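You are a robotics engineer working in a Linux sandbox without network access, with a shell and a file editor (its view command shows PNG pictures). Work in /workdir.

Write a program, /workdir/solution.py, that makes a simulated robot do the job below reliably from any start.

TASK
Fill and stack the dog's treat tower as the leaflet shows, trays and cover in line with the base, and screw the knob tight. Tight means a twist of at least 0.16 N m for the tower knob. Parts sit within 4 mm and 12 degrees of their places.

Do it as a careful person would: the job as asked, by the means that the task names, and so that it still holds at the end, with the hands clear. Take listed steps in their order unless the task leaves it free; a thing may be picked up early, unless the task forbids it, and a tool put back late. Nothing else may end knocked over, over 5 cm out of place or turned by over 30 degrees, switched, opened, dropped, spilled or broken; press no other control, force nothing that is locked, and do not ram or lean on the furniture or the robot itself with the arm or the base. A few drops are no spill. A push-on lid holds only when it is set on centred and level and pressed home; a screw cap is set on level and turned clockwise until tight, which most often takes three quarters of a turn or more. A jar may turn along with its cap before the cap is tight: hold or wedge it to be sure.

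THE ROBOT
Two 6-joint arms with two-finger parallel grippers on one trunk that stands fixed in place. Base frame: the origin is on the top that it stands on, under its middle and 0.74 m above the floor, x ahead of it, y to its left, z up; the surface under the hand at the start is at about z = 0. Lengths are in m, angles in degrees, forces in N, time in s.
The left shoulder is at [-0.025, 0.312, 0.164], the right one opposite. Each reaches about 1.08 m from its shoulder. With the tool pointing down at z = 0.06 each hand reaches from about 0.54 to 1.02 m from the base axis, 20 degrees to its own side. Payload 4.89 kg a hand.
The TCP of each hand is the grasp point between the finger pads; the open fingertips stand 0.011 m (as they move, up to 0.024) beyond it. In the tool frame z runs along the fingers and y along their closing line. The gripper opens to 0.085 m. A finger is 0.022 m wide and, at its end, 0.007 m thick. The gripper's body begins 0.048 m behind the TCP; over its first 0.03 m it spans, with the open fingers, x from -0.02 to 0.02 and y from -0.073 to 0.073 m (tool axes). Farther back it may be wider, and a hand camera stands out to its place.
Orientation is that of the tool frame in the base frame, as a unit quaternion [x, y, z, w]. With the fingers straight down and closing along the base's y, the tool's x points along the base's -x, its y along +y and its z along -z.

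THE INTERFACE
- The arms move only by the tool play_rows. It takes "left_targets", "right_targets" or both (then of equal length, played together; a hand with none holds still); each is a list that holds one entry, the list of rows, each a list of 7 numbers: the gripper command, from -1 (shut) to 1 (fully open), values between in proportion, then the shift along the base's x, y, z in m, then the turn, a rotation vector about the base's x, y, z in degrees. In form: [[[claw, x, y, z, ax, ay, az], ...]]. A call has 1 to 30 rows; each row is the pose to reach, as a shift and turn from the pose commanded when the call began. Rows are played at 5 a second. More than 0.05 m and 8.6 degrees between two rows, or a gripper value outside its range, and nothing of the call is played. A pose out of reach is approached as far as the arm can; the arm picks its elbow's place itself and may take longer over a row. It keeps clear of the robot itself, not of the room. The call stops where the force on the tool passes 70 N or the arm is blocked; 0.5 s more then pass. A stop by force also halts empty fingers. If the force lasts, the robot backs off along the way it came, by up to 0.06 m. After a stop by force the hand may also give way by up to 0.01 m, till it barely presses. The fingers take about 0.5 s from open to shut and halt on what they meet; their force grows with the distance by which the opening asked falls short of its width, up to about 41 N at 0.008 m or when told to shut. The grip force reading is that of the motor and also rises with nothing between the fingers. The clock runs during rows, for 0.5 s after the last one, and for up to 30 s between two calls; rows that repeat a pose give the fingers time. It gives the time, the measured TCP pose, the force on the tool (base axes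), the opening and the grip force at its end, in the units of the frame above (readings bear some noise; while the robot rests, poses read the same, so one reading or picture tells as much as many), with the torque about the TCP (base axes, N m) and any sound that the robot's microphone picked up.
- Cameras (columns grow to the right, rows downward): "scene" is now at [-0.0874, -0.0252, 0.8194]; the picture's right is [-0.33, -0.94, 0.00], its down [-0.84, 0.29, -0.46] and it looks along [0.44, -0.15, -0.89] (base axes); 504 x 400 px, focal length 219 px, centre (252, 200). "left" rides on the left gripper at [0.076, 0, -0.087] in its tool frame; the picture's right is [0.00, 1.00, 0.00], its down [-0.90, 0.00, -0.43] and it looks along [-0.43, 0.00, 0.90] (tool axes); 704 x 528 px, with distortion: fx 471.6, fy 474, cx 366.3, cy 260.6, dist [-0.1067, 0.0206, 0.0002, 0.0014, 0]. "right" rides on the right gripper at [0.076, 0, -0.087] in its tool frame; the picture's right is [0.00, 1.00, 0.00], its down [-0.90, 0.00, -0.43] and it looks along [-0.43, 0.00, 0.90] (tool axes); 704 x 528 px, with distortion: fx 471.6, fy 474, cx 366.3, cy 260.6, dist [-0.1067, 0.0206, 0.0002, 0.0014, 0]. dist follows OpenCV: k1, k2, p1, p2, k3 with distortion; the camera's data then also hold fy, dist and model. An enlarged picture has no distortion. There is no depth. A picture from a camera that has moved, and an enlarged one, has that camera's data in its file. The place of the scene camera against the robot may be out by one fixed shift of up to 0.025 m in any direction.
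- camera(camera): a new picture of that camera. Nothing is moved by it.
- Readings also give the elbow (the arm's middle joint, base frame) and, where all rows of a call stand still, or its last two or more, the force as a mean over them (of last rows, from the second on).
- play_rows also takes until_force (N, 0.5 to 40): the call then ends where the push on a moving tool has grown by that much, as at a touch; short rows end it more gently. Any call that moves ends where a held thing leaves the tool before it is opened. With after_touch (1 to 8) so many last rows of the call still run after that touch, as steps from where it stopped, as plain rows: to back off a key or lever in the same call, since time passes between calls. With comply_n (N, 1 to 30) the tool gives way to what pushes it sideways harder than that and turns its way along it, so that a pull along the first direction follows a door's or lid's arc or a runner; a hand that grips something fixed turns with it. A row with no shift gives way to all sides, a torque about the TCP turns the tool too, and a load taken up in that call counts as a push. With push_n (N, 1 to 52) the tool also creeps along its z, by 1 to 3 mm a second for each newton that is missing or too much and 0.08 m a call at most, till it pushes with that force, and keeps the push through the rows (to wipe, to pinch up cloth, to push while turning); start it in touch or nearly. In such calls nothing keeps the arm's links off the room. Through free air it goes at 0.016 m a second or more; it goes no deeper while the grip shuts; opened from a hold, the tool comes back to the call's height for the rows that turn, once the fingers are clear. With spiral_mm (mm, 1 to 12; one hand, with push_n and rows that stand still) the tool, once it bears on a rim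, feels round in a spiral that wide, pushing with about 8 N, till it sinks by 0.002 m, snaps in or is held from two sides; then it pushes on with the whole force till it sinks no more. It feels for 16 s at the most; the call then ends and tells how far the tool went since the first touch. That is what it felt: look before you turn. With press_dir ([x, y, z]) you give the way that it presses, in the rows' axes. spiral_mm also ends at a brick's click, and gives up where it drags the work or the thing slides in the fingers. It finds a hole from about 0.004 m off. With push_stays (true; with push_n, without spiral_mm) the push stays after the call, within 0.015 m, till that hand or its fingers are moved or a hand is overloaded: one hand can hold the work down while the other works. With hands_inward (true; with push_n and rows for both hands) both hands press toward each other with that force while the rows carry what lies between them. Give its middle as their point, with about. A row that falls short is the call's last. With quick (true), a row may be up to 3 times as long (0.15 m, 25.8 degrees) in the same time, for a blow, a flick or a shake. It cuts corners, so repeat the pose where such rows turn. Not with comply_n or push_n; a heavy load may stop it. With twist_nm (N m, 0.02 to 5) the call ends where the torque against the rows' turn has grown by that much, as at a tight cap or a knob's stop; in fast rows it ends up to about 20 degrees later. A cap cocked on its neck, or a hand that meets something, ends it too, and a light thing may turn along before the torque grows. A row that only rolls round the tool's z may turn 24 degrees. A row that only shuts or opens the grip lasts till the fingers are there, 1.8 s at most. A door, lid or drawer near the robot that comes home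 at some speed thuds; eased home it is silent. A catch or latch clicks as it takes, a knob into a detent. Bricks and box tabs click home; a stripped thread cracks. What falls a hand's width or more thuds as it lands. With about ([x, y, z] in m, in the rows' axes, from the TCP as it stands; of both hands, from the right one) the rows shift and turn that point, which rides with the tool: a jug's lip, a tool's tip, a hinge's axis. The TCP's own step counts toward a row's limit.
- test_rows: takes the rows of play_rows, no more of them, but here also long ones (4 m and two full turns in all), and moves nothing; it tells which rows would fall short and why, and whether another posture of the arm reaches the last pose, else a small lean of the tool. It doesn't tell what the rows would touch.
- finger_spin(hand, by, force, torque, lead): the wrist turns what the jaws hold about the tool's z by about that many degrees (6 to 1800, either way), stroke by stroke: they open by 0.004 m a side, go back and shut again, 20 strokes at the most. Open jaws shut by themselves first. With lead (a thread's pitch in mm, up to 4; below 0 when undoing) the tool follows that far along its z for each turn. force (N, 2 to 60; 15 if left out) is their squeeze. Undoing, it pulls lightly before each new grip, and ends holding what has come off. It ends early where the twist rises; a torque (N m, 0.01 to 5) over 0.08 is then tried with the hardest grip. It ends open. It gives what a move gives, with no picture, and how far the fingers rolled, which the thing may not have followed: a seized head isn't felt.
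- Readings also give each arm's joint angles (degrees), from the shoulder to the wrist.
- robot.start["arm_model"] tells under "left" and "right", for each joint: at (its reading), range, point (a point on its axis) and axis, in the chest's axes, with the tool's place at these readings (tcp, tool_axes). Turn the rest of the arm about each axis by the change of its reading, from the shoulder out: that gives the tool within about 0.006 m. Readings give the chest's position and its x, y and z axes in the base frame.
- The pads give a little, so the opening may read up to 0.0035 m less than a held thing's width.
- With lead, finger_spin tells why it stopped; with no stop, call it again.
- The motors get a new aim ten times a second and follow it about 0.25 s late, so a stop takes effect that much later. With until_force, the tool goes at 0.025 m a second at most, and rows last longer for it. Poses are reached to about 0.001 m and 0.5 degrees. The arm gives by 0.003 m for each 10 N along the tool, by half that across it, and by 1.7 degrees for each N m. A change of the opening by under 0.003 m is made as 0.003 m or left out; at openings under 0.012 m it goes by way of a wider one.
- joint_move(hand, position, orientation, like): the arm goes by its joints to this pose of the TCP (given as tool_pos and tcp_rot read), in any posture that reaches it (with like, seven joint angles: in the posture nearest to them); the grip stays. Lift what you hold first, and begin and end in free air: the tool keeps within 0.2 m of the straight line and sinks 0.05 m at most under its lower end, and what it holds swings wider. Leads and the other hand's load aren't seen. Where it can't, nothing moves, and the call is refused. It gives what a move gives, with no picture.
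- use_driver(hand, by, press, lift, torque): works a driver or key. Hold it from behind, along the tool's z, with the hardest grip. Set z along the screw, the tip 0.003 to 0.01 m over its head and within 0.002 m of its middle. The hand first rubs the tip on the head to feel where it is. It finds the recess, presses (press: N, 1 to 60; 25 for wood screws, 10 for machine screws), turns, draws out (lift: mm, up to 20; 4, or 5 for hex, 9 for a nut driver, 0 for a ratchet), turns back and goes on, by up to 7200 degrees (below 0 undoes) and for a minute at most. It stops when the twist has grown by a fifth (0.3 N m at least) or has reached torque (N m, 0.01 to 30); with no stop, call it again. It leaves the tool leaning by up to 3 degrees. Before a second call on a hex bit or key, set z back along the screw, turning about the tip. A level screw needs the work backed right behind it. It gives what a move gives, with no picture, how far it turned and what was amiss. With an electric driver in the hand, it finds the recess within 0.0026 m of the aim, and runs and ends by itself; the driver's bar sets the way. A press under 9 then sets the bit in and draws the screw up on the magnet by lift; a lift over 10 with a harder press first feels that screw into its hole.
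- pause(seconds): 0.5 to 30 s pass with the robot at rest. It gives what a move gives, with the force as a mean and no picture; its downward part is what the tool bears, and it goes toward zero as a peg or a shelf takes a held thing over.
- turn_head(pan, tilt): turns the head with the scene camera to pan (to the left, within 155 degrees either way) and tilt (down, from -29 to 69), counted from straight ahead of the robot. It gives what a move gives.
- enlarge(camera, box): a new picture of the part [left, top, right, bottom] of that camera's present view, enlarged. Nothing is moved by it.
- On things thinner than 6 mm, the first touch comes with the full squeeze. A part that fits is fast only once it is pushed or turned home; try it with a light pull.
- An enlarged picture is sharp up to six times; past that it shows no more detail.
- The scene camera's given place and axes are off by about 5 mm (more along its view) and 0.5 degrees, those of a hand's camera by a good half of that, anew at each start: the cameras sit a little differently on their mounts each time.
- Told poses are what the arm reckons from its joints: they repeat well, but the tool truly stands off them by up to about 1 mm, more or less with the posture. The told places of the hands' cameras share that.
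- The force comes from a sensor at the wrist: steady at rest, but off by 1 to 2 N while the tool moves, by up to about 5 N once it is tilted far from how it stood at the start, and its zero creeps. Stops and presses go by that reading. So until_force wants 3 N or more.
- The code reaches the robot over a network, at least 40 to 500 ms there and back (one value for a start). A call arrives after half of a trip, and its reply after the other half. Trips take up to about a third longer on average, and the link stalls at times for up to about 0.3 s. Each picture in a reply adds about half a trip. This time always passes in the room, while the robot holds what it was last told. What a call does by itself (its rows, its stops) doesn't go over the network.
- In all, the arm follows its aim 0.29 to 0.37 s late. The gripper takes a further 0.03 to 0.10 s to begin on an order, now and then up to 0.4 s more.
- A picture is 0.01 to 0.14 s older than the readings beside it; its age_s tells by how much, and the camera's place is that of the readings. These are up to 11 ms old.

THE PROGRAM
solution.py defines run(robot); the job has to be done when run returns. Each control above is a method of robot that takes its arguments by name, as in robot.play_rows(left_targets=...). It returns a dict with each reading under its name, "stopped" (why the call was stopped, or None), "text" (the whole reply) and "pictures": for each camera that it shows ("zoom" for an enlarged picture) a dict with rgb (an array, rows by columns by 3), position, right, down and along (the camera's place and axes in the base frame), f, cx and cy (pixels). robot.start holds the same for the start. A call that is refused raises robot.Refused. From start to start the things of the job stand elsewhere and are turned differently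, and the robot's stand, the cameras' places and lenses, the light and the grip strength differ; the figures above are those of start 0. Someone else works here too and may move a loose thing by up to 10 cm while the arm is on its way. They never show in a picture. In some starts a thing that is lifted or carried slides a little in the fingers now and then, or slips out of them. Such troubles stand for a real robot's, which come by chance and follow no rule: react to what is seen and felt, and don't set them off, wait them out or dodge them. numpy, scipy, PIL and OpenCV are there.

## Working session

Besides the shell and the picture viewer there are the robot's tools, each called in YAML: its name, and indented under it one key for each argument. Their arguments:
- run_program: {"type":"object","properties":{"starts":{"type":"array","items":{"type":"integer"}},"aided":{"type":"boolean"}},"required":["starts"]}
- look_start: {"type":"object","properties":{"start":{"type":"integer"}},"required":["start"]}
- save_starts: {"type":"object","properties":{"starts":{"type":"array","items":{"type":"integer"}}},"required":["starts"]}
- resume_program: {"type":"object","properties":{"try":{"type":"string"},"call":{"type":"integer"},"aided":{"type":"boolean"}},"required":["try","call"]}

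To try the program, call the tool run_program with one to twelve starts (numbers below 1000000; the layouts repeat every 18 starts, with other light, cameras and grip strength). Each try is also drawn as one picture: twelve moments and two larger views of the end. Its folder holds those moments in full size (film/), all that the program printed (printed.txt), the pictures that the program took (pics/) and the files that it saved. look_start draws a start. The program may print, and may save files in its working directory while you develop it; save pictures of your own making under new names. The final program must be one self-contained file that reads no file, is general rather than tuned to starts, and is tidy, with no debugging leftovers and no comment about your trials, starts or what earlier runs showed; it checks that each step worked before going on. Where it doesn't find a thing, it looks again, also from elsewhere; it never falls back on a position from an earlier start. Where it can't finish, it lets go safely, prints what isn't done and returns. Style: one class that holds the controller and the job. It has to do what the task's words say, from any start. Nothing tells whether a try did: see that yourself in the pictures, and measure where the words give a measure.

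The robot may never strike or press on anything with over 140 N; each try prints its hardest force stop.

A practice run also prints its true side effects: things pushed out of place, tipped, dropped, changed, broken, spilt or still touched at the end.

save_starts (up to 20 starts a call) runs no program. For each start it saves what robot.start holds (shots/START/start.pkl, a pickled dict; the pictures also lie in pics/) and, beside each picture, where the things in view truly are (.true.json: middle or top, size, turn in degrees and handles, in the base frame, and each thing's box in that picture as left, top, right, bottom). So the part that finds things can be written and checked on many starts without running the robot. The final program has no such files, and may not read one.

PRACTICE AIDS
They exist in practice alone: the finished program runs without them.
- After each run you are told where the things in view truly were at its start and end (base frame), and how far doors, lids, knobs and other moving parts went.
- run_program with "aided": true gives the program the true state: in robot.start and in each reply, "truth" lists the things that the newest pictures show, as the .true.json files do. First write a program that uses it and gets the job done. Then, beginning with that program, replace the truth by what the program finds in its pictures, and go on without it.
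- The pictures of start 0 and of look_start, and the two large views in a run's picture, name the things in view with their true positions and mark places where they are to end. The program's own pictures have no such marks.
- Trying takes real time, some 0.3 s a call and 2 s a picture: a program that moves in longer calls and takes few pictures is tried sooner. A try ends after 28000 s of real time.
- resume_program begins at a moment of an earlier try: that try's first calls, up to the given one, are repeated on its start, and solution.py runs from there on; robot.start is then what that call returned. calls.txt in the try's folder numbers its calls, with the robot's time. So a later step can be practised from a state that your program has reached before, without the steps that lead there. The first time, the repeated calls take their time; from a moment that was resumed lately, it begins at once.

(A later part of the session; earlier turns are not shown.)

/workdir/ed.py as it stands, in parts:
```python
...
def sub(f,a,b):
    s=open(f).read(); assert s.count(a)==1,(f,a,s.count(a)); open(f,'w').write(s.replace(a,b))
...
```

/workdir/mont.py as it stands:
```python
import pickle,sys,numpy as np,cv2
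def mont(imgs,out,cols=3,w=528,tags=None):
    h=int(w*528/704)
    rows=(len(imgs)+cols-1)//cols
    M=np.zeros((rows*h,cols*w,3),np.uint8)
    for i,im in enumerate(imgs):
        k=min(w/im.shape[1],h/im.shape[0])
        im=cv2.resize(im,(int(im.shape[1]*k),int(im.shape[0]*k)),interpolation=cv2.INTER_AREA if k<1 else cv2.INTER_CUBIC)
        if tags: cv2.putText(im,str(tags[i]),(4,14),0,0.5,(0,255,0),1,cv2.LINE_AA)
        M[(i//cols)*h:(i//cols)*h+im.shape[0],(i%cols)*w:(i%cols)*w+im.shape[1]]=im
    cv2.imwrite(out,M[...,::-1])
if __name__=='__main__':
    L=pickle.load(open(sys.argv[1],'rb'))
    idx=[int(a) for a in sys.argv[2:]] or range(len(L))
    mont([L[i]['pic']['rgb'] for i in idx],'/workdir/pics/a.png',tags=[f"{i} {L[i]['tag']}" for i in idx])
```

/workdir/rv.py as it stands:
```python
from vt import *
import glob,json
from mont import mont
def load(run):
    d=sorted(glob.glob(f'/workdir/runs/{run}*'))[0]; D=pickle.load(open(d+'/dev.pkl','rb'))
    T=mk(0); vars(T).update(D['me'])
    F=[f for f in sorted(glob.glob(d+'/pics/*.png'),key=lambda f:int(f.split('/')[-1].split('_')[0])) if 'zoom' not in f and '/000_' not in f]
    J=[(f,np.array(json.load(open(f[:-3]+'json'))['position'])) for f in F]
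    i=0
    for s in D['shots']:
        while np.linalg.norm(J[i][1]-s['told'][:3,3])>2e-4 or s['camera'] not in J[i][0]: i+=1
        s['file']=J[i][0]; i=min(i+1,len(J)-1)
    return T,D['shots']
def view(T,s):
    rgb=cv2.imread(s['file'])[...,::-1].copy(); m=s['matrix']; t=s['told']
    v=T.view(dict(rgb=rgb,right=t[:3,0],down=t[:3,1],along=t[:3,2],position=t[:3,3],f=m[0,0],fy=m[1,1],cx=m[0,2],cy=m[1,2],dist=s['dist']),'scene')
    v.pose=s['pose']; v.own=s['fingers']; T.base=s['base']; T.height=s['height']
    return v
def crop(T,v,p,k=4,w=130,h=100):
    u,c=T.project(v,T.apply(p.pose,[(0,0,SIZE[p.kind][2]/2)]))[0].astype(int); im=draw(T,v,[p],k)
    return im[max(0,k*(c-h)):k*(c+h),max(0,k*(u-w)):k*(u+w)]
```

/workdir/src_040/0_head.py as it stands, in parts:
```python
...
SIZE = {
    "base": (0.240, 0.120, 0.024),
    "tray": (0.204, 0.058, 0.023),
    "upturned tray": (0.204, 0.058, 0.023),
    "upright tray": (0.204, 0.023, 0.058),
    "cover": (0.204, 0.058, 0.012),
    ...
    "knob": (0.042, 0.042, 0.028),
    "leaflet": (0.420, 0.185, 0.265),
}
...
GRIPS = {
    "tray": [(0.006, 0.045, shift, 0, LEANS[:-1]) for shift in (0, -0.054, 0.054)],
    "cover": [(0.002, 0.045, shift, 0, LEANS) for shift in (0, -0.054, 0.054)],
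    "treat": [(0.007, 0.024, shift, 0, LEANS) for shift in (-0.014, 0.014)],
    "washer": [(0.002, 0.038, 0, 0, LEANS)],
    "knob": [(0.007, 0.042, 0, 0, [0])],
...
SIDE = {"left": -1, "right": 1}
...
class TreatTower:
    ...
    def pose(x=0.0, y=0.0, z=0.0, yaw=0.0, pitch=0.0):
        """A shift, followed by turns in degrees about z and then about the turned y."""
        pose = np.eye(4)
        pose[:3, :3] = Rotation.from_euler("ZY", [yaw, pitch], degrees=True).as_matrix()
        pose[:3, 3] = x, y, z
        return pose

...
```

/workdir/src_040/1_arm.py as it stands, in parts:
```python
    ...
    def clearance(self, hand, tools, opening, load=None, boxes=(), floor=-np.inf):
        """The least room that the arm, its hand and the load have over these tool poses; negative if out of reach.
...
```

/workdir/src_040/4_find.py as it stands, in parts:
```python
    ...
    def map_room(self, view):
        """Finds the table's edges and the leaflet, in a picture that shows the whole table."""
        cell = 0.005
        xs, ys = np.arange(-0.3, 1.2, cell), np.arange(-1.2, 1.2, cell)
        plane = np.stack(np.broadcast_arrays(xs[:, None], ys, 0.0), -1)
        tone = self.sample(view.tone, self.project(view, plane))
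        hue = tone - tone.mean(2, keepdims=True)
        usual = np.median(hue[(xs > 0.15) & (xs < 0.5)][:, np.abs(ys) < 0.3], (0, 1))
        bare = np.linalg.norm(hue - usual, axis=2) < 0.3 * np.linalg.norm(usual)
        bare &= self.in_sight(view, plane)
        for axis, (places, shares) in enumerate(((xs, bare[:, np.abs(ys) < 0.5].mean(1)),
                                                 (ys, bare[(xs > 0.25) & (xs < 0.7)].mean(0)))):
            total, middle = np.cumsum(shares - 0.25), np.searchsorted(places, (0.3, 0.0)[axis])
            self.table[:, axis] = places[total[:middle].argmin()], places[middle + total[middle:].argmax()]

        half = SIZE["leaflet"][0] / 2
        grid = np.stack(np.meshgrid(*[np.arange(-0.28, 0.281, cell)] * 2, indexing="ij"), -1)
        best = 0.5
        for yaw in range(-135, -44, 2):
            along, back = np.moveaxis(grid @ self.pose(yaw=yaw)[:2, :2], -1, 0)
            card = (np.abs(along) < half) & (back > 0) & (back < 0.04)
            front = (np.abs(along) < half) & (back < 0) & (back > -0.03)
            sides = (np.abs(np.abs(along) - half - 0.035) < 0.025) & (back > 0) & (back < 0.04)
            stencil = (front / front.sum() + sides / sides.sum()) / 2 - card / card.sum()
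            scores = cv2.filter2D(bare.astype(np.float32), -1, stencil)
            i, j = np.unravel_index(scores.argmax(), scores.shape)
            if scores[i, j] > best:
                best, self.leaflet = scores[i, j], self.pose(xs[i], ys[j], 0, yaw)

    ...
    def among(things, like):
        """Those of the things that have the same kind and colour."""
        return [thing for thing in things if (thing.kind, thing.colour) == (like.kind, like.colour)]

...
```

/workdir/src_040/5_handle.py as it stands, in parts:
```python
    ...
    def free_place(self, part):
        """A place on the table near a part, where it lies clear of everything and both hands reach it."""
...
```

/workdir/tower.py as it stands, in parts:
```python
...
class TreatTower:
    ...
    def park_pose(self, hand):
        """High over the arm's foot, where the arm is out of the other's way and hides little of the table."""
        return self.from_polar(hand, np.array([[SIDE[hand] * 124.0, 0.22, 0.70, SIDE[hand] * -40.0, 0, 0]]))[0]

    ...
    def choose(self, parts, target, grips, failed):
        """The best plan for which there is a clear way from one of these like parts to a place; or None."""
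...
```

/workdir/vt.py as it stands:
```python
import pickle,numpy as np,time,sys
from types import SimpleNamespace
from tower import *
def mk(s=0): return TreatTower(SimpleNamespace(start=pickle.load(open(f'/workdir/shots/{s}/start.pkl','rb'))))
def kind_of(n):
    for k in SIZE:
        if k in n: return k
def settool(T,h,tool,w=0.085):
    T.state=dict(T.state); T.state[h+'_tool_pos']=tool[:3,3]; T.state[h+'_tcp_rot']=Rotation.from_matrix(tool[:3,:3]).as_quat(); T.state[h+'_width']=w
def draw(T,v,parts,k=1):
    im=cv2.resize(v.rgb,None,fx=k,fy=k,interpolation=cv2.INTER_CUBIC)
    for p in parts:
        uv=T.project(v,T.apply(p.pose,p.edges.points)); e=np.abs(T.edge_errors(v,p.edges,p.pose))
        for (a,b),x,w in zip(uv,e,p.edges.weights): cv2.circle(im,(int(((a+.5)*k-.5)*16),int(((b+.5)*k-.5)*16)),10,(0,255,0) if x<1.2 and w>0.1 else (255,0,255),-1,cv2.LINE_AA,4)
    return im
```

```bash
cd /workdir; ls -lt p*.py q*.py | head; cat p5.py; cat harness.py
```

```text
-rw-r--r-- 1 agent agent 1734 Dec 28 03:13 pc2.py
-rw-r--r-- 1 agent agent 1402 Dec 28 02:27 pc1.py
-rw-r--r-- 1 agent agent  606 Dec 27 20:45 p5.py
-rw-r--r-- 1 agent agent  576 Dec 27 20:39 q1.py
-rw-r--r-- 1 agent agent  319 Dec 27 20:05 q.py
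-rw-r--r-- 1 agent agent 1759 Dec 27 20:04 p4.py
-rw-r--r-- 1 agent agent 1606 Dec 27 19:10 p3.py
-rw-r--r-- 1 agent agent 1376 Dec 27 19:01 p2.py
-rw-r--r-- 1 agent agent  566 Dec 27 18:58 pm.py
-rw-r--r-- 1 agent agent  912 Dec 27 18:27 ps.py
from rv import *
import sys
np.set_printoptions(precision=0,suppress=True,linewidth=200)
T,S=load('028_start36'); T.held=None; T.hand='right'
for h in SIDE: T.rest[h]=T.park_pose(h)
T.note=lambda *w,part=None: print('   ',*[tuple(round(float(y),3) if not isinstance(y,str) else y for y in x) if isinstance(x,tuple) else x for x in w])
p=[p for p in T.loose if p.colour=='purple'][0]
pl=T.choose([p],T.free_place(p),[]); T.clearance(pl.hand,(pl.source@pl.grasp)[None],pl.opening); print(T.gaps*1e3)
for pl in sorted(T.plans(p,T.free_place(p),[]),key=lambda p:-p.merit)[:8]: print(round(pl.merit,2),pl.info)
import sys,os,time,pickle,traceback; sys.path.insert(0,'/workdir')
from tower import *
np.set_printoptions(precision=1,suppress=True,linewidth=200)
class Spy:
    def __init__(s,r): s._r=r; s.start=r.start; s.Refused=r.Refused; s.n=0; s.t=0; s.truth=None; s.shots=[]
    def __getattr__(s,name):
        f=getattr(s._r,name)
        def g(**k):
            r=f(**k); s.n+=1; s.t=r.get('time_s',s.t)
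            if r.get('truth') and r.get('pictures') and 'zoom' not in r['pictures']: s.truth=r['truth']
            return r
        return g
class Dev(TreatTower):
    def note(self,*w,part=None):
        w=['%.2f'%x if isinstance(x,float) else str(tuple(round(float(y),3) if not isinstance(y,str) else y for y in x)) if isinstance(x,tuple) else str(x) for x in w]
        if part and self.robot.truth:
            k,P=part; c=self.apply(P,[(0,0,SIZE[k][2]/2 if k!='base' else 0.0765)])[0]
            ts=[t for t in self.robot.truth if k.split()[-1] in t['name']]
            if ts:
                t=min(ts,key=lambda t:np.linalg.norm(c-t['centre']))
                w.append('| err %s %.1f'%((c-t['centre'])*1e3,self.wrap(self.yaw(P)-t['yaw'],SYMMETRY[k])))
        with open('log.txt','a') as f: f.write('%d %.0fs c%.0f '%(self.robot.n,self.robot.t,time.process_time())+' '.join(w)+'\n')
    def look(self,camera):
        v=super().look(camera)
        self.robot.shots.append(dict(n=self.robot.n,camera=camera,pose=v.pose,told=v.told,fingers=v.own,matrix=v.matrix,dist=v.dist,base=self.base,height=self.height,
            held=None if self.held is None else dict(vars(self.held)),tool=self.tool(camera) if camera in SIDE else None,truth=self.robot.truth))
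        return v
    def snap(self,tag):
        import copy
        self.saves=getattr(self,'saves',{}); self.saves[self.robot.n]=copy.deepcopy({k:v for k,v in vars(self).items() if k not in('robot','state','outlines','saves')})
        self.note('SNAP',tag)
    def do(self,step,again):
        if not again: self.snap(step.colour+' '+step.kind)
        return super().do(step,again)
    drop_at=None; drops=0
    def carry(self,plan):
        S=int(os.getcwd().split('start')[-1]) if 'start' in os.getcwd() else int(os.environ.get('S',0))
        if not hasattr(self,'dr'): self.dr=np.random.default_rng(S)
        self.drop_at=int(self.dr.integers(8,45)) if 1000<=S<5000 and self.dr.uniform()<0.4 and len(self.todo[0].failed)<2 else None
        return super().carry(plan)
    def play(self,hand,tools,**o):
        if self.drop_at is not None and self.held is not None and not o and self.opening[hand]==0:
            k=self.drop_at; self.drop_at-=len(tools)
            if self.drop_at<0:
                self.drop_at=None
                if k: super().play(hand,tools[:k])
                P=self.tool(hand)@self.held.pose
                self.grip(hand,self.width(hand)+0.005); self.grip(hand,0.0); self.look(hand)
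                ts=[(t['name'],t['centre'],t['yaw'],t['tilt']) for t in self.robot.truth if self.held.kind in t['name'] and (self.held.colour in t['name'] or self.held.kind in('knob','washer'))]
                self.note('DROP',self.held.kind,P[:3,3]*1e3,'rel base',(np.linalg.inv(self.base)@P)[:2,3]*1e3,'h %.3f'%self.height,ts)
                return 'dropped'
        return super().play(hand,tools,**o)
    def get_bearings(self):
        super().get_bearings()
        if self.leaflet is None: self.note('NO LEAFLET'); return
        v=self.look('scene'); card=self.leaflet@self.pose(yaw=90,pitch=np.degrees(np.arctan2(.185,.265)))
        c=self.project(v,self.apply(card,[(0,u,w) for u in(-.22,.22) for w in(0,.33)]))
        box=np.clip([c.min(0),c.max(0)],0,v.rgb.shape[1::-1]).astype(int)
        cv2.imwrite('leaflet.png',self.robot.enlarge(camera='scene',box=box.ravel().tolist())['pictures']['zoom']['rgb'][...,::-1])
    def resumed(self): self.build(); self.park_both()
    def dump(self):
        keep={k:v for k,v in vars(self).items() if k not in('robot','state','outlines','saves')}
        pickle.dump(dict(shots=self.robot.shots,me=keep,saves=getattr(self,'saves',None)),open('dev.pkl','wb'))
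def run(robot):
    T=Dev(Spy(robot))
    try:
        if robot.start['time_s']>1:
            import glob
            r,n=open('/workdir/resume.txt').read().split()[:2]
            D=pickle.load(open(f'/workdir/runs/{r}/dev.pkl','rb'))
            T.robot.n=int(n); vars(T).update(D['saves'][int(n)]); T.resumed()
        else: T.run()
    except Exception: 
        T.note(traceback.format_exc()); print(traceback.format_exc().splitlines()[-1])
    T.dump()
```

```bash
cd /workdir; python3 - <<'E'
from ed import *
sub('src/4_find.py','np.arange(-0.28, 0.281, cell)','np.arange(-0.3, 0.301, cell)')
sub('src/4_find.py','''            card = (np.abs(along) < half) & (back > 0) & (back < 0.04)
''','''            foot = (np.abs(along) < half) & (back > 0) & (back < 0.04)
            card = (np.abs(along) < half - 0.03) & (back > 0.04) & (back < 0.2)
''')
sub('src/4_find.py','''/ 2 - card / card.sum()''','''/ 2 - foot / foot.sum() - card / card.sum()''')
sub('src/0_head.py','"leaflet": (0.420, 0.185, 0.265)','"leaflet": (0.420, 0.150, 0.266)')
E
./build.sh
cat > lf11.py <<'E'
from rv import *
import tower
from multiprocessing import Pool
def one(d):
    D=pickle.load(open(d,'rb')); T=mk(0); out=[]
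    if not D.get('saves'): return out
    sv=D['saves'][min(D['saves'])]; vars(T).update(sv)
    T.foot=D['me']['foot']
    for h in SIDE: T.rest[h]=T.park_pose(h)
    T.note=lambda *a,**k:None
    for p in T.loose:
        q=(np.linalg.inv(T.leaflet)@p.pose)[:2,3]
        if q[1]>-0.07 and abs(q[0])<.28:
            st=T.among(T.todo,p)[0]; T.height=(st.tray or st).place[2,3]+SIZE[(st.tray or st).kind][2] if st.kind not in('washer','knob') else .128
            r=[]
            for depth in(.185,.15):
                SIZE['leaflet']=(.42,depth,.266)
                pl=T.choose([p],T.base@st.place,GRIPS[p.kind],[])
                r.append(None if pl is None else (pl.info[0][0],pl.info[2],round(float(pl.info[3])*1e3),round(float(pl.merit),1)))
            out.append((d.split('/')[1],p.colour,p.kind,round(float(q[1]),3),r))
    return out
ds=sorted(glob.glob('runs/036*/dev.pkl')+glob.glob('runs/028*/dev.pkl')+glob.glob('runs/041*/dev.pkl'))
for o in Pool(2).imap(one,ds):
    for x in o: print(*x,flush=True)
E
timeout 560 python3 lf11.py
```

```text
028_start36 white washer -0.069 [('l', 0, 20, 3.9), ('l', 0, 20, 3.9)]
028_start48 green treat -0.057 [('l', 0, 20, 4.3), ('l', 0, 20, 4.3)]
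028_start55 brown treat -0.046 [('l', 0, 20, 4.3), ('l', 0, 20, 4.3)]
028_start56 red treat -0.042 [('l', 0, 20, 4.2), ('l', 0, 20, 4.2)]
028_start58 red treat -0.07 [('r', 0, 20, 4.2), ('r', 0, 20, 4.2)]
028_start58 beige treat -0.064 [('l', -8, 20, 4.1), ('l', -8, 20, 4.1)]
028_start59 beige treat -0.054 [('l', -8, 19, 4.0), ('l', -8, 19, 4.0)]
028_start59 brown treat -0.051 [('l', 0, 16, 4.1), ('l', 0, 16, 4.1)]
028_start60 green treat 0.066 [None, None]
028_start61 red knob -0.063 [('l', 0, 20, 4.4), ('l', 0, 20, 4.4)]
028_start61 red treat -0.008 [('l', 0, 20, 4.3), ('l', 0, 20, 4.3)]
036_start102 green treat -0.053 [('l', 0, 20, 4.3), ('l', 0, 20, 4.3)]
036_start105 white washer -0.056 [('l', 0, 20, 3.9), ('l', 0, 20, 3.9)]
036_start105 red treat 0.029 [None, None]
036_start105 green treat -0.065 [('l', 0, 20, 4.4), ('l', 0, 20, 4.4)]
036_start105 red treat -0.025 [('l', 0, 5, 2.1), ('l', 0, 5, 2.1)]
036_start106 beige treat -0.05 [('l', -8, 19, 4.0), ('l', -8, 19, 4.0)]
036_start107 white washer -0.068 [('l', 0, 20, 3.9), ('l', 0, 20, 3.9)]
036_start107 green treat -0.065 [('l', 0, 20, 4.3), ('l', 0, 20, 4.3)]
036_start107 brown treat -0.042 [('l', 0, 20, 4.2), ('l', 0, 20, 4.2)]
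036_start114 green treat 0.061 [None, None]
036_start115 red treat -0.008 [('l', 0, 20, 4.3), ('l', 0, 20, 4.3)]
036_start115 red knob -0.064 [('l', 0, 20, 4.4), ('l', 0, 20, 4.4)]
036_start118 beige treat -0.059 [('l', -8, 20, 4.1), ('l', -8, 20, 4.1)]
036_start118 green treat -0.051 [('l', 0, 16, 3.9), ('l', 0, 16, 3.9)]
036_start118 brown treat -0.04 [('r', 0, 20, 4.2), ('r', 0, 20, 4.2)]
036_start119 green treat -0.068 [('l', 0, 13, 3.6), ('l', 0, 13, 3.6)]
041_start1031 beige treat -0.055 [('l', -8, 19, 4.0), ('l', -8, 19, 4.0)]
041_start1031 brown treat -0.052 [('l', 0, 17, 4.2), ('l', 0, 17, 4.2)]
041_start1032 green treat 0.071 [None, None]
041_start1033 red treat -0.054 [None, None]
041_start1036 beige treat -0.06 [('l', -8, 20, 4.1), ('l', -8, 20, 4.1)]
041_start1036 green treat -0.051 [('l', 0, 17, 3.9), ('l', 0, 17, 3.9)]
041_start1036 brown treat -0.039 [('r', 0, 20, 4.2), ('r', 0, 20, 4.2)]
041_start1037 green treat -0.069 [('l', 0, 14, 3.6), ('l', 0, 14, 3.6)]
041_start1038 green treat -0.051 [('l', 0, 19, 4.2), ('l', 0, 19, 4.2)]
```

```bash
cd /workdir; grep -n "green\|TROUBLE" runs/036_start114/log.txt | cut -c1-190; grep -n "red treat\|treat red\|TROUBLE" runs/036_start105/log.txt | cut -c1-190
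```

```text
13:72 149s c92   loose treat green 0.91 1.00 True | err [ 1.7 -1.4  0. ] 0.0
15:72 149s c92   loose treat green 0.91 1.00 True | err [ 0.5  0.1 -0. ] 0.2
62:141 341s c119 TROUBLE no yellow tray lies where one was seen 69.10 [177.7 208.5  55. ]
70:166 361s c139   loose treat green 0.92 1.00 True | err [ 0.5  0.1 -0. ] 0.3
73:166 361s c139   loose treat green 0.90 1.00 True | err [ 1.8 -1.4  0. ] 0.0
133:256 585s c153 SNAP green treat
134:256 585s c153 plan green treat ('right', -0.014, 16.0, 0.02, 0.016, 0.0) [152.8  -6.9  74. ]
146:275 620s c154 SNAP green treat
147:275 620s c155 plan green treat ('right', -0.014, -24.0, 0.004, 0.016, 0.0) [265.6  15.   74. ]
206:363 793s c165 TROUBLE the tower is not where it was seen 45.10 [155.9 144.2 201.2]
12:71 161s c91   loose treat red 0.92 1.00 True | err [1.1 1.8 0. ] -0.5
17:71 161s c91   loose treat red 0.83 1.00 True | err [ 0.4  1.3 -0. ] -0.4
72:153 395s c122 SNAP red treat
73:153 395s c123 plan red treat ('left', -0.014, 0.0, 0.005, 0.016, 0.0) [141.1  14.2  51. ]
85:173 438s c124 SNAP red treat
86:173 438s c125 plan red treat ('right', -0.014, -32.0, 0.012, 0.016, 0.0) [256.9   8.6  51. ]
```

```bash
cd /workdir; cat > lf12.py <<'E'
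from rv import *
from multiprocessing import Pool
def one(d):
    D=pickle.load(open(d,'rb')); T=mk(0); out=[]
    for n,sv in (D.get('saves') or {}).items():
        vars(T).update(sv); st=T.todo[0]
        if T.leaflet is None: continue
        for h in SIDE: T.rest[h]=T.park_pose(h)
        T.note=lambda *a,**k:None
        ps=T.among(T.loose,st); q=[(np.linalg.inv(T.leaflet)@p.pose)[:2,3] for p in ps]
        if q and all(x[1]>-0.045-SIZE[st.kind][0]/3 and abs(x[0])<.33 for x in q):
            r=[]
            for depth in(.185,.15):
                SIZE['leaflet']=(.42,depth,.266)
                pl=T.choose(ps,T.base@st.place,GRIPS[st.kind],[])
                r.append(None if pl is None else (pl.info[0][0],pl.info[2],round(float(pl.info[3])*1e3),round(float(pl.merit),1)))
            out.append((d.split('/')[1],n,st.colour,st.kind,np.round(q,3).tolist(),r))
    return out
ds=sorted(sum((glob.glob(f'runs/{r}*/dev.pkl') for r in('036','028','041','037','038')),[]))
for o in Pool(2).imap(one,ds):
    for x in o: print(*x,flush=True)
E
timeout 560 python3 lf12.py
```

```text
028_start24 236 green treat [[0.281, 0.066]] [('r', -24, 4, 1.3), ('l', 40, 5, 0.6)]
028_start24 341 orange cover [[-0.288, -0.021]] [('r', 0, 20, 4.2), ('r', 0, 20, 4.2)]
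028_start48 297 green treat [[0.224, -0.057]] [('r', 0, 20, 4.4), ('r', 0, 20, 4.4)]
028_start48 375 orange cover [[-0.202, -0.088]] [('l', 0, 20, 4.3), ('l', 0, 20, 4.3)]
028_start55 373 brown treat [[0.167, -0.046]] [('l', 0, 20, 4.3), ('l', 0, 20, 4.3)]
028_start55 392 orange cover [[-0.311, 0.008]] [('l', 0, 20, 4.3), ('l', 0, 20, 4.3)]
028_start56 117 beige treat [[0.297, 0.085]] [('r', 16, 9, 2.6), ('r', 16, 9, 2.6)]
028_start57 317 orange cover [[-0.178, -0.074]] [('r', 0, 20, 4.2), ('r', 0, 20, 4.2)]
028_start58 261 green treat [[0.323, 0.005]] [('r', 0, 20, 4.3), ('r', 0, 20, 4.3)]
028_start59 98 beige treat [[0.281, 0.068], [0.275, -0.054]] [('l', -8, 19, 4.0), ('l', -8, 19, 4.0)]
028_start59 117 beige treat [[0.281, 0.068]] [('r', -8, 20, 3.8), ('r', -8, 20, 3.8)]
028_start59 329 brown treat [[-0.048, -0.058]] [('r', 0, 20, 4.4), ('r', 0, 20, 4.4)]
028_start60 265 green treat [[0.278, 0.066]] [None, None]
028_start60 355 orange cover [[-0.29, -0.022]] [('r', 0, 20, 4.2), ('r', 0, 20, 4.2)]
028_start61 180 red treat [[0.27, -0.008]] [('r', 8, 20, 4.2), ('r', 8, 20, 4.2)]
028_start61 321 orange cover [[-0.289, -0.027]] [('l', 0, 20, 4.3), ('l', 0, 20, 4.3)]
036_start102 249 green treat [[0.221, -0.053]] [('r', 0, 20, 4.4), ('r', 0, 20, 4.4)]
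036_start102 361 orange cover [[-0.205, -0.087]] [('l', 0, 20, 4.3), ('l', 0, 20, 4.3)]
036_start103 236 green treat [[0.285, -0.051]] [('r', 0, 20, 4.4), ('r', 0, 20, 4.4)]
036_start103 317 orange cover [[-0.265, -0.104]] [('r', 0, 20, 4.3), ('r', 0, 20, 4.3)]
036_start105 153 red treat [[0.275, 0.029], [0.239, -0.025]] [('l', 0, 5, 2.1), ('l', 0, 5, 2.1)]
036_start105 173 red treat [[0.275, 0.029]] [('r', -32, 12, 2.7), ('r', -32, 12, 2.7)]
036_start105 313 orange cover [[-0.293, -0.01]] [('r', 0, 20, 4.1), ('r', 0, 20, 4.1)]
036_start105 334 white washer [[-0.017, -0.056]] [('r', 0, 20, 3.9), ('r', 0, 20, 3.9)]
036_start106 155 beige treat [[-0.011, -0.05]] [('r', -8, 19, 4.1), ('r', -8, 19, 4.1)]
036_start106 336 brown treat [[0.299, 0.021]] [('r', 0, 20, 4.4), ('r', 0, 20, 4.4)]
036_start106 355 orange cover [[-0.197, -0.105]] [('r', 0, 20, 4.2), ('r', 0, 20, 4.2)]
036_start114 275 green treat [[0.279, 0.061]] [('r', -24, 4, 1.3), ('r', -32, 4, 1.1)]
036_start114 352 orange cover [[-0.287, -0.028]] [('r', 0, 20, 4.2), ('r', 0, 20, 4.2)]
036_start115 182 red treat [[0.269, -0.008]] [('r', 8, 20, 4.2), ('r', 8, 20, 4.2)]
036_start115 319 orange cover [[-0.29, -0.026]] [('l', 0, 20, 4.3), ('l', 0, 20, 4.3)]
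036_start117 302 brown treat [[0.315, 0.119]] [('r', 0, 19, 4.2), ('r', 0, 19, 4.2)]
036_start118 280 green treat [[0.039, -0.051]] [('r', 0, 17, 4.0), ('r', 0, 17, 4.0)]
036_start118 381 brown treat [[0.258, -0.049]] [('r', 0, 20, 4.2), ('r', 0, 20, 4.2)]
036_start119 356 orange cover [[-0.312, -0.064]] [('l', 0, 20, 4.1), ('l', 0, 20, 4.1)]
037_start123 155 red treat [[0.275, 0.028], [0.239, -0.025]] [('l', 0, 7, 2.0), ('l', 0, 7, 2.0)]
037_start123 176 red treat [[0.275, 0.028]] [('r', -32, 13, 2.8), ('r', -32, 13, 2.8)]
037_start128 125 beige treat [[0.294, 0.094]] [('r', 16, 6, 2.2), ('r', 16, 6, 2.2)]
037_start128 441 red treat [[0.237, -0.036]] [('r', 0, 17, 4.0), ('r', 0, 16, 4.0)]
038_start131 101 beige treat [[0.286, 0.072], [0.282, -0.051]] [('l', -8, 20, 4.1), ('l', -8, 20, 4.1)]
038_start131 221 beige treat [[0.291, 0.072]] [('r', -8, 20, 4.0), ('r', -8, 20, 4.0)]
038_start133 286 red treat [[0.273, -0.011]] [('l', 8, 20, 4.1), ('l', 8, 20, 4.1)]
041_start1031 100 beige treat [[0.281, 0.067], [0.275, -0.055]] [('l', -8, 19, 4.0), ('l', -8, 19, 4.0)]
041_start1031 119 beige treat [[0.281, 0.067]] [('r', -8, 20, 3.8), ('r', -8, 20, 3.8)]
041_start1031 604 brown treat [[-0.054, -0.052]] [('r', 0, 17, 4.1), ('r', 0, 17, 4.0)]
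041_start1032 399 green treat [[0.274, 0.071]] [None, None]
041_start1032 494 orange cover [[-0.289, -0.026]] [('r', 0, 20, 4.2), ('r', 0, 20, 4.2)]
041_start1036 376 green treat [[0.038, -0.051]] [('r', 0, 17, 4.0), ('r', 0, 17, 4.0)]
041_start1036 447 brown treat [[0.265, -0.039]] [('r', 0, 20, 4.4), ('r', 0, 20, 4.4)]
041_start1037 110 beige treat [[0.328, 0.099]] [('r', -8, 20, 3.9), ('r', -8, 20, 3.9)]
041_start1037 422 orange cover [[-0.319, -0.057]] [('l', 0, 20, 4.1), ('l', 0, 20, 4.1)]
041_start1038 372 green treat [[0.219, -0.051]] [('l', 0, 18, 4.2), ('l', 0, 18, 4.2)]
041_start1038 537 orange cover [[-0.203, -0.086]] [('l', 0, 20, 4.3), ('l', 0, 20, 4.3)]
041_start1039 269 green treat [[0.282, -0.041]] [('r', 0, 20, 4.4), ('r', 0, 20, 4.4)]
041_start1039 444 orange cover [[-0.261, -0.105]] [('r', 0, 20, 4.2), ('r', 0, 20, 4.2)]
```

```bash
cd /workdir; cat > lf13.py <<'E'
from rv import *
np.set_printoptions(precision=0,suppress=True,linewidth=200)
for d,n in(('028_start60',265),('041_start1032',399),('036_start114',275),('028_start24',236)):
    D=pickle.load(open(f'runs/{d}/dev.pkl','rb')); T=mk(0); vars(T).update(D['saves'][n]); st=T.todo[0]
    for h in SIDE: T.rest[h]=T.park_pose(h)
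    T.note=lambda *a,**k:None
    p=T.among(T.loose,st)[0]; print(d,p.pose[:2,3]*1e3,T.yaw(p.pose),T.leaflet[:2,3]*1e3,T.yaw(T.leaflet))
    for depth in(.185,.15):
        SIZE['leaflet']=(.42,depth,.266)
        pl=T.choose([p],T.free_place(p),GRIPS['treat']+SPARE_GRIPS['treat'],[])
        T.clearance(pl.hand,(pl.source@pl.grasp)[None],pl.opening); print('  ',depth,pl.info,T.gaps*1e3)
E
python3 lf13.py
```

```text
028_start60 [ 647. -374.] -2.847487768738292 [585. -95.] -91.0
   0.185 ('right', 0, -16, 0.02, 0.016, 70) [521. 223. 112.  inf  72.  73.  99. 303. 182. 177. 187. 354.  21.]
   0.15 ('right', 0, -16, 0.02, 0.016, 70) [521. 223. 112.  inf  72.  73.  99. 303. 182. 177. 187. 354.  21.]
041_start1032 [ 651. -361.] -2.278917401446184 [585. -85.] -91.0
   0.185 ('right', -0.006, -16, 0.02, 0.016, 90) [520. 234. 112.  inf  72.  73.  84. 293. 181. 176. 185. 364.  22.]
   0.15 ('right', -0.006, -16, 0.02, 0.016, 90) [520. 234. 112.  inf  72.  73.  84. 293. 181. 176. 185. 364.  22.]
036_start114 [ 646. -370.] -2.987700504867935 [590. -90.] -91.0
   0.185 ('right', 0, -16, 0.02, 0.016, 70) [521. 223. 112.  inf  72.  73. 100. 302. 182. 177. 186. 353.  23.]
   0.15 ('right', 0, -16, 0.02, 0.016, 70) [521. 223. 112.  inf  72.  73. 100. 302. 182. 177. 186. 353.  22.]
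028_start24 [ 646. -377.] -3.504754322503841 [585. -95.] -91.0
   0.185 ('right', 0, -16, 0.02, 0.016, 70) [521. 223. 112.  inf  72.  73. 105. 307. 182. 177. 187. 355.  24.]
   0.15 ('right', 0, -16, 0.02, 0.016, 70) [521. 223. 112.  inf  72.  73. 105. 307. 182. 177. 187. 355.  24.]
```

```bash
cd /workdir; grep -n "DROP\|TROUBLE\|round\|plan" runs/041_start1040/log.txt | cut -c1-260 | tail -42; sed -n 150,258p src/3_see.py
```

```text
21:79 138s c66 plan blue tray ('right', -0.054, -24.0, 0.02, 0.016, 0.0) [266.1 -50.2  24. ]
36:103 225s c69 plan beige treat ('right', -0.014, -8.0, 0.013, 0.016, 0.0) [208.2 -51.3  28. ]
49:123 262s c71 plan beige treat ('right', -0.014, -8.0, 0.013, 0.016, 0.0) [325.  -52.7  28. ]
62:143 297s c74 plan yellow tray ('right', -0.054, -16.0, 0.02, 0.016, 0.0) [266.2 -51.8  47. ]
75:162 337s c76 plan red treat ('right', -0.014, 0.0, 0.02, 0.016, 0.0) [208.3 -51.2  51. ]
83:178 368s c78 DROP treat [241.4 -51.4 175.2] rel base [-25.1   0.6] h 0.070 [('red bone treat', [0.468, -0.245, 0.008], -98.0, 0), ('red bone treat', [0.202, -0.051, 0.074], 94.0, 90)]
84:178 368s c78 TROUBLE the right hand didn't get there (dropped) 0.00 [227.3 -50.4 205.9]
99:210 428s c124 plan red treat ('right', -0.014, 0.0, 0.02, 0.016, 0.0) [208.5 -51.6  51. ]
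107:223 474s c125 TROUBLE the red treat has turned in the fingers 22.80 [194.6 -49.3 122.4]
124:258 552s c172 round treat 0.92 False 1 True [ 466.5 -245.9    1.4] 0.82 | err [-1.5 -0.7  1.4] -0.2
125:258 552s c172 round treat 0.88 False 0 True [ 411.  -165.9    1.7] 1.39 | err [-1.1 -1.7  1.7] 0.4
126:258 552s c172 plan red treat ('right', -0.014, 0.0, 0.02, 0.016, 0.0) [208.5 -51.1  51. ]
134:271 594s c174 TROUBLE the red treat has turned in the fingers 22.80 [194.2 -50.4 121.2]
150:309 678s c221 round treat 0.91 False 1 True [ 465.6 -247.4    1. ] 0.91 | err [-1.5 -1.3  1. ] 0.1
151:309 678s c221 round treat 0.90 False 0 True [ 475.2 -116.6    0.8] 1.92 | err [-1.  -1.5  0.8] -0.5
152:309 678s c221 round treat 0.87 False 0 True [ 411.1 -165.7    1.3] 1.16 | err [-1.  -1.5  1.3] 0.5
153:309 678s c221 round upright treat 0.65 True 0 True [ 597.6 -224.6   -1.2] 25.89 | err [125.3  21.7   1.6] 11.7
154:309 678s c223 plan red treat ('right', -0.014, -16.0, 0.02, 0.016, 0.0) [208.3 -51.6  51. ]
162:323 728s c225 TROUBLE the red treat has turned in the fingers 22.80 [191.5 -49.6 121.3]
178:359 807s c271 round treat 0.92 False 1 True [ 465.6 -245.6    0.6] 0.70 | err [-1.5 -0.5  0.6] 0.4
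179:359 807s c271 round treat 0.88 False 0 True [ 411.  -165.6    1.3] 1.42 | err [-1.1 -1.4  1.3] 0.3
180:359 807s c272 plan red treat ('right', -0.014, 16.0, 0.02, 0.016, 0.0) [208.7 -51.2  51. ]
189:376 858s c274 TROUBLE the red treat has turned in the fingers 22.80 [215.  -50.4 113.1]
206:412 934s c316 round treat 0.89 False 1 True [ 468.3 -239.5    0.7] 0.75 | err [-0.8 -0.5  0.7] 0.1
207:412 934s c316 round treat 0.88 False 0 True [ 411.1 -165.8    1.5] 1.37 | err [-1.  -1.6  1.5] 0.4
208:412 934s c316 plan red treat ('right', -0.014, -16.0, 0.02, 0.016, 0.0) [208.6 -51.3  51. ]
216:426 976s c318 TROUBLE the red treat has turned in the fingers 22.80 [191.2 -50.6 121.4]
232:464 1054s c357 round treat 0.91 False 0 True [ 474.9 -116.5    0.8] 1.79 | err [-1.3 -1.4  0.8] -0.1
233:464 1054s c357 round treat 0.89 False 0 True [ 411.  -165.5    1.2] 1.17 | err [-1.1 -1.3  1.2] 0.5
234:464 1054s c357 round treat 0.88 False 1 True [ 468.2 -240.2    0.8] 1.38 | err [-0.8 -1.   0.8] -0.2
235:464 1054s c357 round upright treat 0.66 True 0 True [ 583.6 -224.3    2.3] 13.77 | err [117.4  15.6   6. ] 12.5
236:464 1054s c358 plan red treat ('left', -0.014, 0.0, 0.02, 0.016, 0.0) [208.4 -51.4  51. ]
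244:480 1113s c360 TROUBLE the red treat has turned in the fingers 22.80 [194.1 -49.8 121.1]
260:517 1194s c401 round treat 0.91 False 1 True [ 468.  -236.8    0.5] 0.78 | err [-1.1  0.3  0.5] -0.2
261:517 1194s c401 round treat 0.86 False 0 True [ 411.1 -163.9    0.6] 1.63 | err [-1.   0.3  0.6] 0.0
262:517 1194s c402 plan red treat ('left', -0.014, 0.0, 0.02, 0.016, 0.0) [207.8 -49.4  51. ]
270:530 1236s c403 TROUBLE the red treat has turned in the fingers 22.80 [193.7 -50.6 118.7]
        return SimpleNamespace(view=view, points=points[seen], normals=normals, weights=weights,
                               targets=pixels + offsets[:, None] * normals,
                               main=outline.facing[seen] <= 0, share=seen.sum() / shown.sum())

    def edge_errors(self, edges, pose, camera=None):
        pixels = self.project(edges.view, self.apply(pose, edges.points), camera)
        return np.sum((pixels - edges.targets) * edges.normals, 1)

    def fit(self, views, kind, guess, reach=0.003, freedom=LYING, blockers=()):
        """Fits a part's outline to the pictures, from a guess that is within about reach metres.

        freedom tells how far, in metres and radians, the part may be off the guess along and about its axes.
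        The result has the pose, the share of the outline in sight and how much of that matches; or it is None."""
        pixel = np.linalg.norm(guess[:3, 3] - views[0].pose[:3, 3]) / views[0].matrix[0, 0]
        freedom, shares = np.array(freedom), np.zeros(7)
        fine = max(1.5, 0.0008 / pixel)

        def misfit(shares):
            pose = guess @ self.nudge(shares[:6] * freedom)
            return np.concatenate([self.edge_errors(edges, pose) for edges in matches]) + shares[6] * SWELL / pixel

        for span in np.geomspace(max(reach / pixel, fine), fine, 5):
            pose = guess @ self.nudge(shares[:6] * freedom)
            matches = [self.match_edges(view, kind, pose, np.ceil(2 * span) / 2, blockers) for view in views]
            matches = list(filter(None, matches))
            if not matches:
                return None
            weights = np.concatenate([edges.weights for edges in matches])
            for scale in (0.6 * span, 0.35 * span):
                errors, *nearby = (misfit(shares + step) for step in np.r_[np.zeros((1, 7)), 0.01 * np.eye(7)])
                slopes = (np.array(nearby) - errors) / 0.01
                weighted = slopes * weights / (1 + (errors / scale) ** 2) / (4 * scale**2)
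                shares -= np.linalg.solve(weighted @ slopes.T + np.eye(7), weighted @ errors + shares)
        main = np.concatenate([edges.main for edges in matches])
        hits = (np.abs(misfit(shares)) < 0.7 * fine) * np.minimum(2 * weights, 1)
        return SimpleNamespace(kind=kind, pose=guess @ self.nudge(shares[:6] * freedom), points=matches[0].points,
                               score=hits[main].sum() / max(main.sum(), 12),
                               share=sum(edges.share for edges in matches) / len(views))

    def edge_field(self, view, plane, cell, blockers):
        """The picture's edges over a level grid of points, as vectors at twice the angle of their normals."""
        blur = 0.4 * cell * view.matrix[0, 0] / np.linalg.norm(view.pose[:3, 3] - plane.mean((0, 1)))
        flat = self.sample(cv2.GaussianBlur(view.tone, (0, 0), blur), self.project(view, plane))
        gx, gy = (cv2.Sobel(flat, cv2.CV_32F, i, 1 - i, scale=0.125) for i in (1, 0))
        field = np.sum((gx + 1j * gy) ** 2, 2)
        field *= self.in_sight(view, plane, blockers) / (np.abs(field) + 0.035**2)
        return cv2.GaussianBlur(np.dstack([field.real, field.imag]).astype(np.float32), (0, 0), 0.6)

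    def search(self, views, kind, centre, radius, freedom=LYING, blockers=(), rise=0.0, pitch=0.0):
        """The parts of a kind that lie within a square about a point of their underside, or up to rise higher."""
        outline, large = self.outlines[kind], SIZE[kind][0] > 0.1
        cell, layer = 0.0025 if large else 0.002 if rise else 0.0012, 0.005
        points = (outline.points + outline.normals * outline.rounding[:, None])[outline.facing <= 0]
        points = self.apply(self.pose(pitch=pitch), points)
        normals = outline.normals[outline.facing <= 0] @ [1, 1j, 0]
        layers = np.round((points[:, 2].max() - points[:, 2]) / layer).astype(int)
        margin = int(np.linalg.norm(points[:, :2], axis=1).max() / cell) + 3
        xs = np.arange(-int(radius / cell) - margin, int(radius / cell) + margin + 1) * cell
        heights = np.arange(int(rise / layer), -layers.max() - 1, -1) * layer
        planes = (np.stack(np.broadcast_arrays(xs, xs[:, None], z + points[:, 2].max()), -1) + centre for z in heights)
        fields = [sum(self.edge_field(view, plane, cell, blockers) for view in views) / len(views) for plane in planes]

        best, guesses = -np.inf, 0
        yaws = np.arange(0, 360 if pitch else SYMMETRY[kind], 3 if large else 7.5)
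        turns = list(product(yaws, range(int(rise / layer) + 1)))
        for index, (yaw, level) in enumerate(turns):
            turn = np.exp(1j * np.radians(yaw))
            cells = np.round(points @ [1, 1j, 0] * turn / cell) + margin * (1 + 1j)
            stencils = np.zeros((layers.max() + 1, 2 * margin + 1, 2 * margin + 1), np.complex64)
            slots = layers, cells.imag.astype(int), cells.real.astype(int)
            np.add.at(stencils, slots, (normals * turn) ** 2 / len(points))
            scores = sum(cv2.matchTemplate(field, np.dstack([stencil.real, stencil.imag]), cv2.TM_CCORR)
                         for field, stencil in zip(fields[level:], stencils))
            best, guesses = np.maximum(best, scores), np.where(scores > best, index, guesses)
        found = []
        for _ in range(6 if large else 14):
            row, column = np.unravel_index(best.argmax(), best.shape)
            if best[row, column] < 0.13:
                break
            cv2.circle(best, (int(column), int(row)), int(0.02 / cell), 0, -1)
            yaw, level = turns[guesses[row, column]]
            guess = self.pose(*np.add(centre, [xs[column + margin], xs[row + margin], heights[level]]), yaw, pitch)
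            part = self.fit(views, kind, guess, 1.6 * cell, freedom, blockers)
            if part is not None and part.score > (0.35 if kind == "base" else GOOD_FIT) and part.share > 0.4:
                found.append(part)
        return found

    def colours(self, view, part, blockers):
        """How unlike a part is to each colour that parts of its size have. Hue counts most: gloss leaves it alone."""
        def traits(rgb):
            red, green, blue = rgb
            tint = np.array([red - green, (red + green - 2 * blue) / np.sqrt(3)])
            strength = np.linalg.norm(tint) + 0.12 * max(rgb)
            return np.r_[tint / (strength + 0.1 * max(rgb)), 0.2 * np.log([strength + 4, max(rgb) + 8])]

        spots = {"base": ((0.02, 0.05), (0.06, 0.05), (0.1, 0.05)), "treat": ((0.015, 0.005), (0.005, 0.002)),
                 "upright treat": ((0.015, 0.003),), "upright tray": ((0.02, 0.003), (0.05, 0.003)),
                 "washer": ((0.011, 0.011),), "knob": ((0.007, 0.007),)}
        spots, top = spots.get(part.kind, ((0.093, 0.012), (0.02, 0.014))), SIZE[part.kind][2]
        points = self.apply(part.pose, [(i * x, j * y, top) for x, y in spots for i in (-1, 1) for j in (-1, 1)])
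        seen = self.in_sight(view, points, self.hiders(part.kind, part.pose, blockers))
        choices = {colour: rgb for (kind, colour), rgb in COLOURS.items() if SIZE[kind][0] == SIZE[part.kind][0]}
        if not seen.any():
            return dict.fromkeys(choices, 0.45)
        pixels = self.project(view, points[seen])[:, None] + list(product((-1, 0, 1), repeat=2))
        shown = traits(np.median(self.sample(view.rgb, pixels), (0, 1)))
        trust = 0.6 if part.kind in ("base", "washer") else 1  # Grey and white take on the light's colour.
        return {colour: trust * np.linalg.norm(shown - traits(rgb)) for colour, rgb in choices.items()}
```

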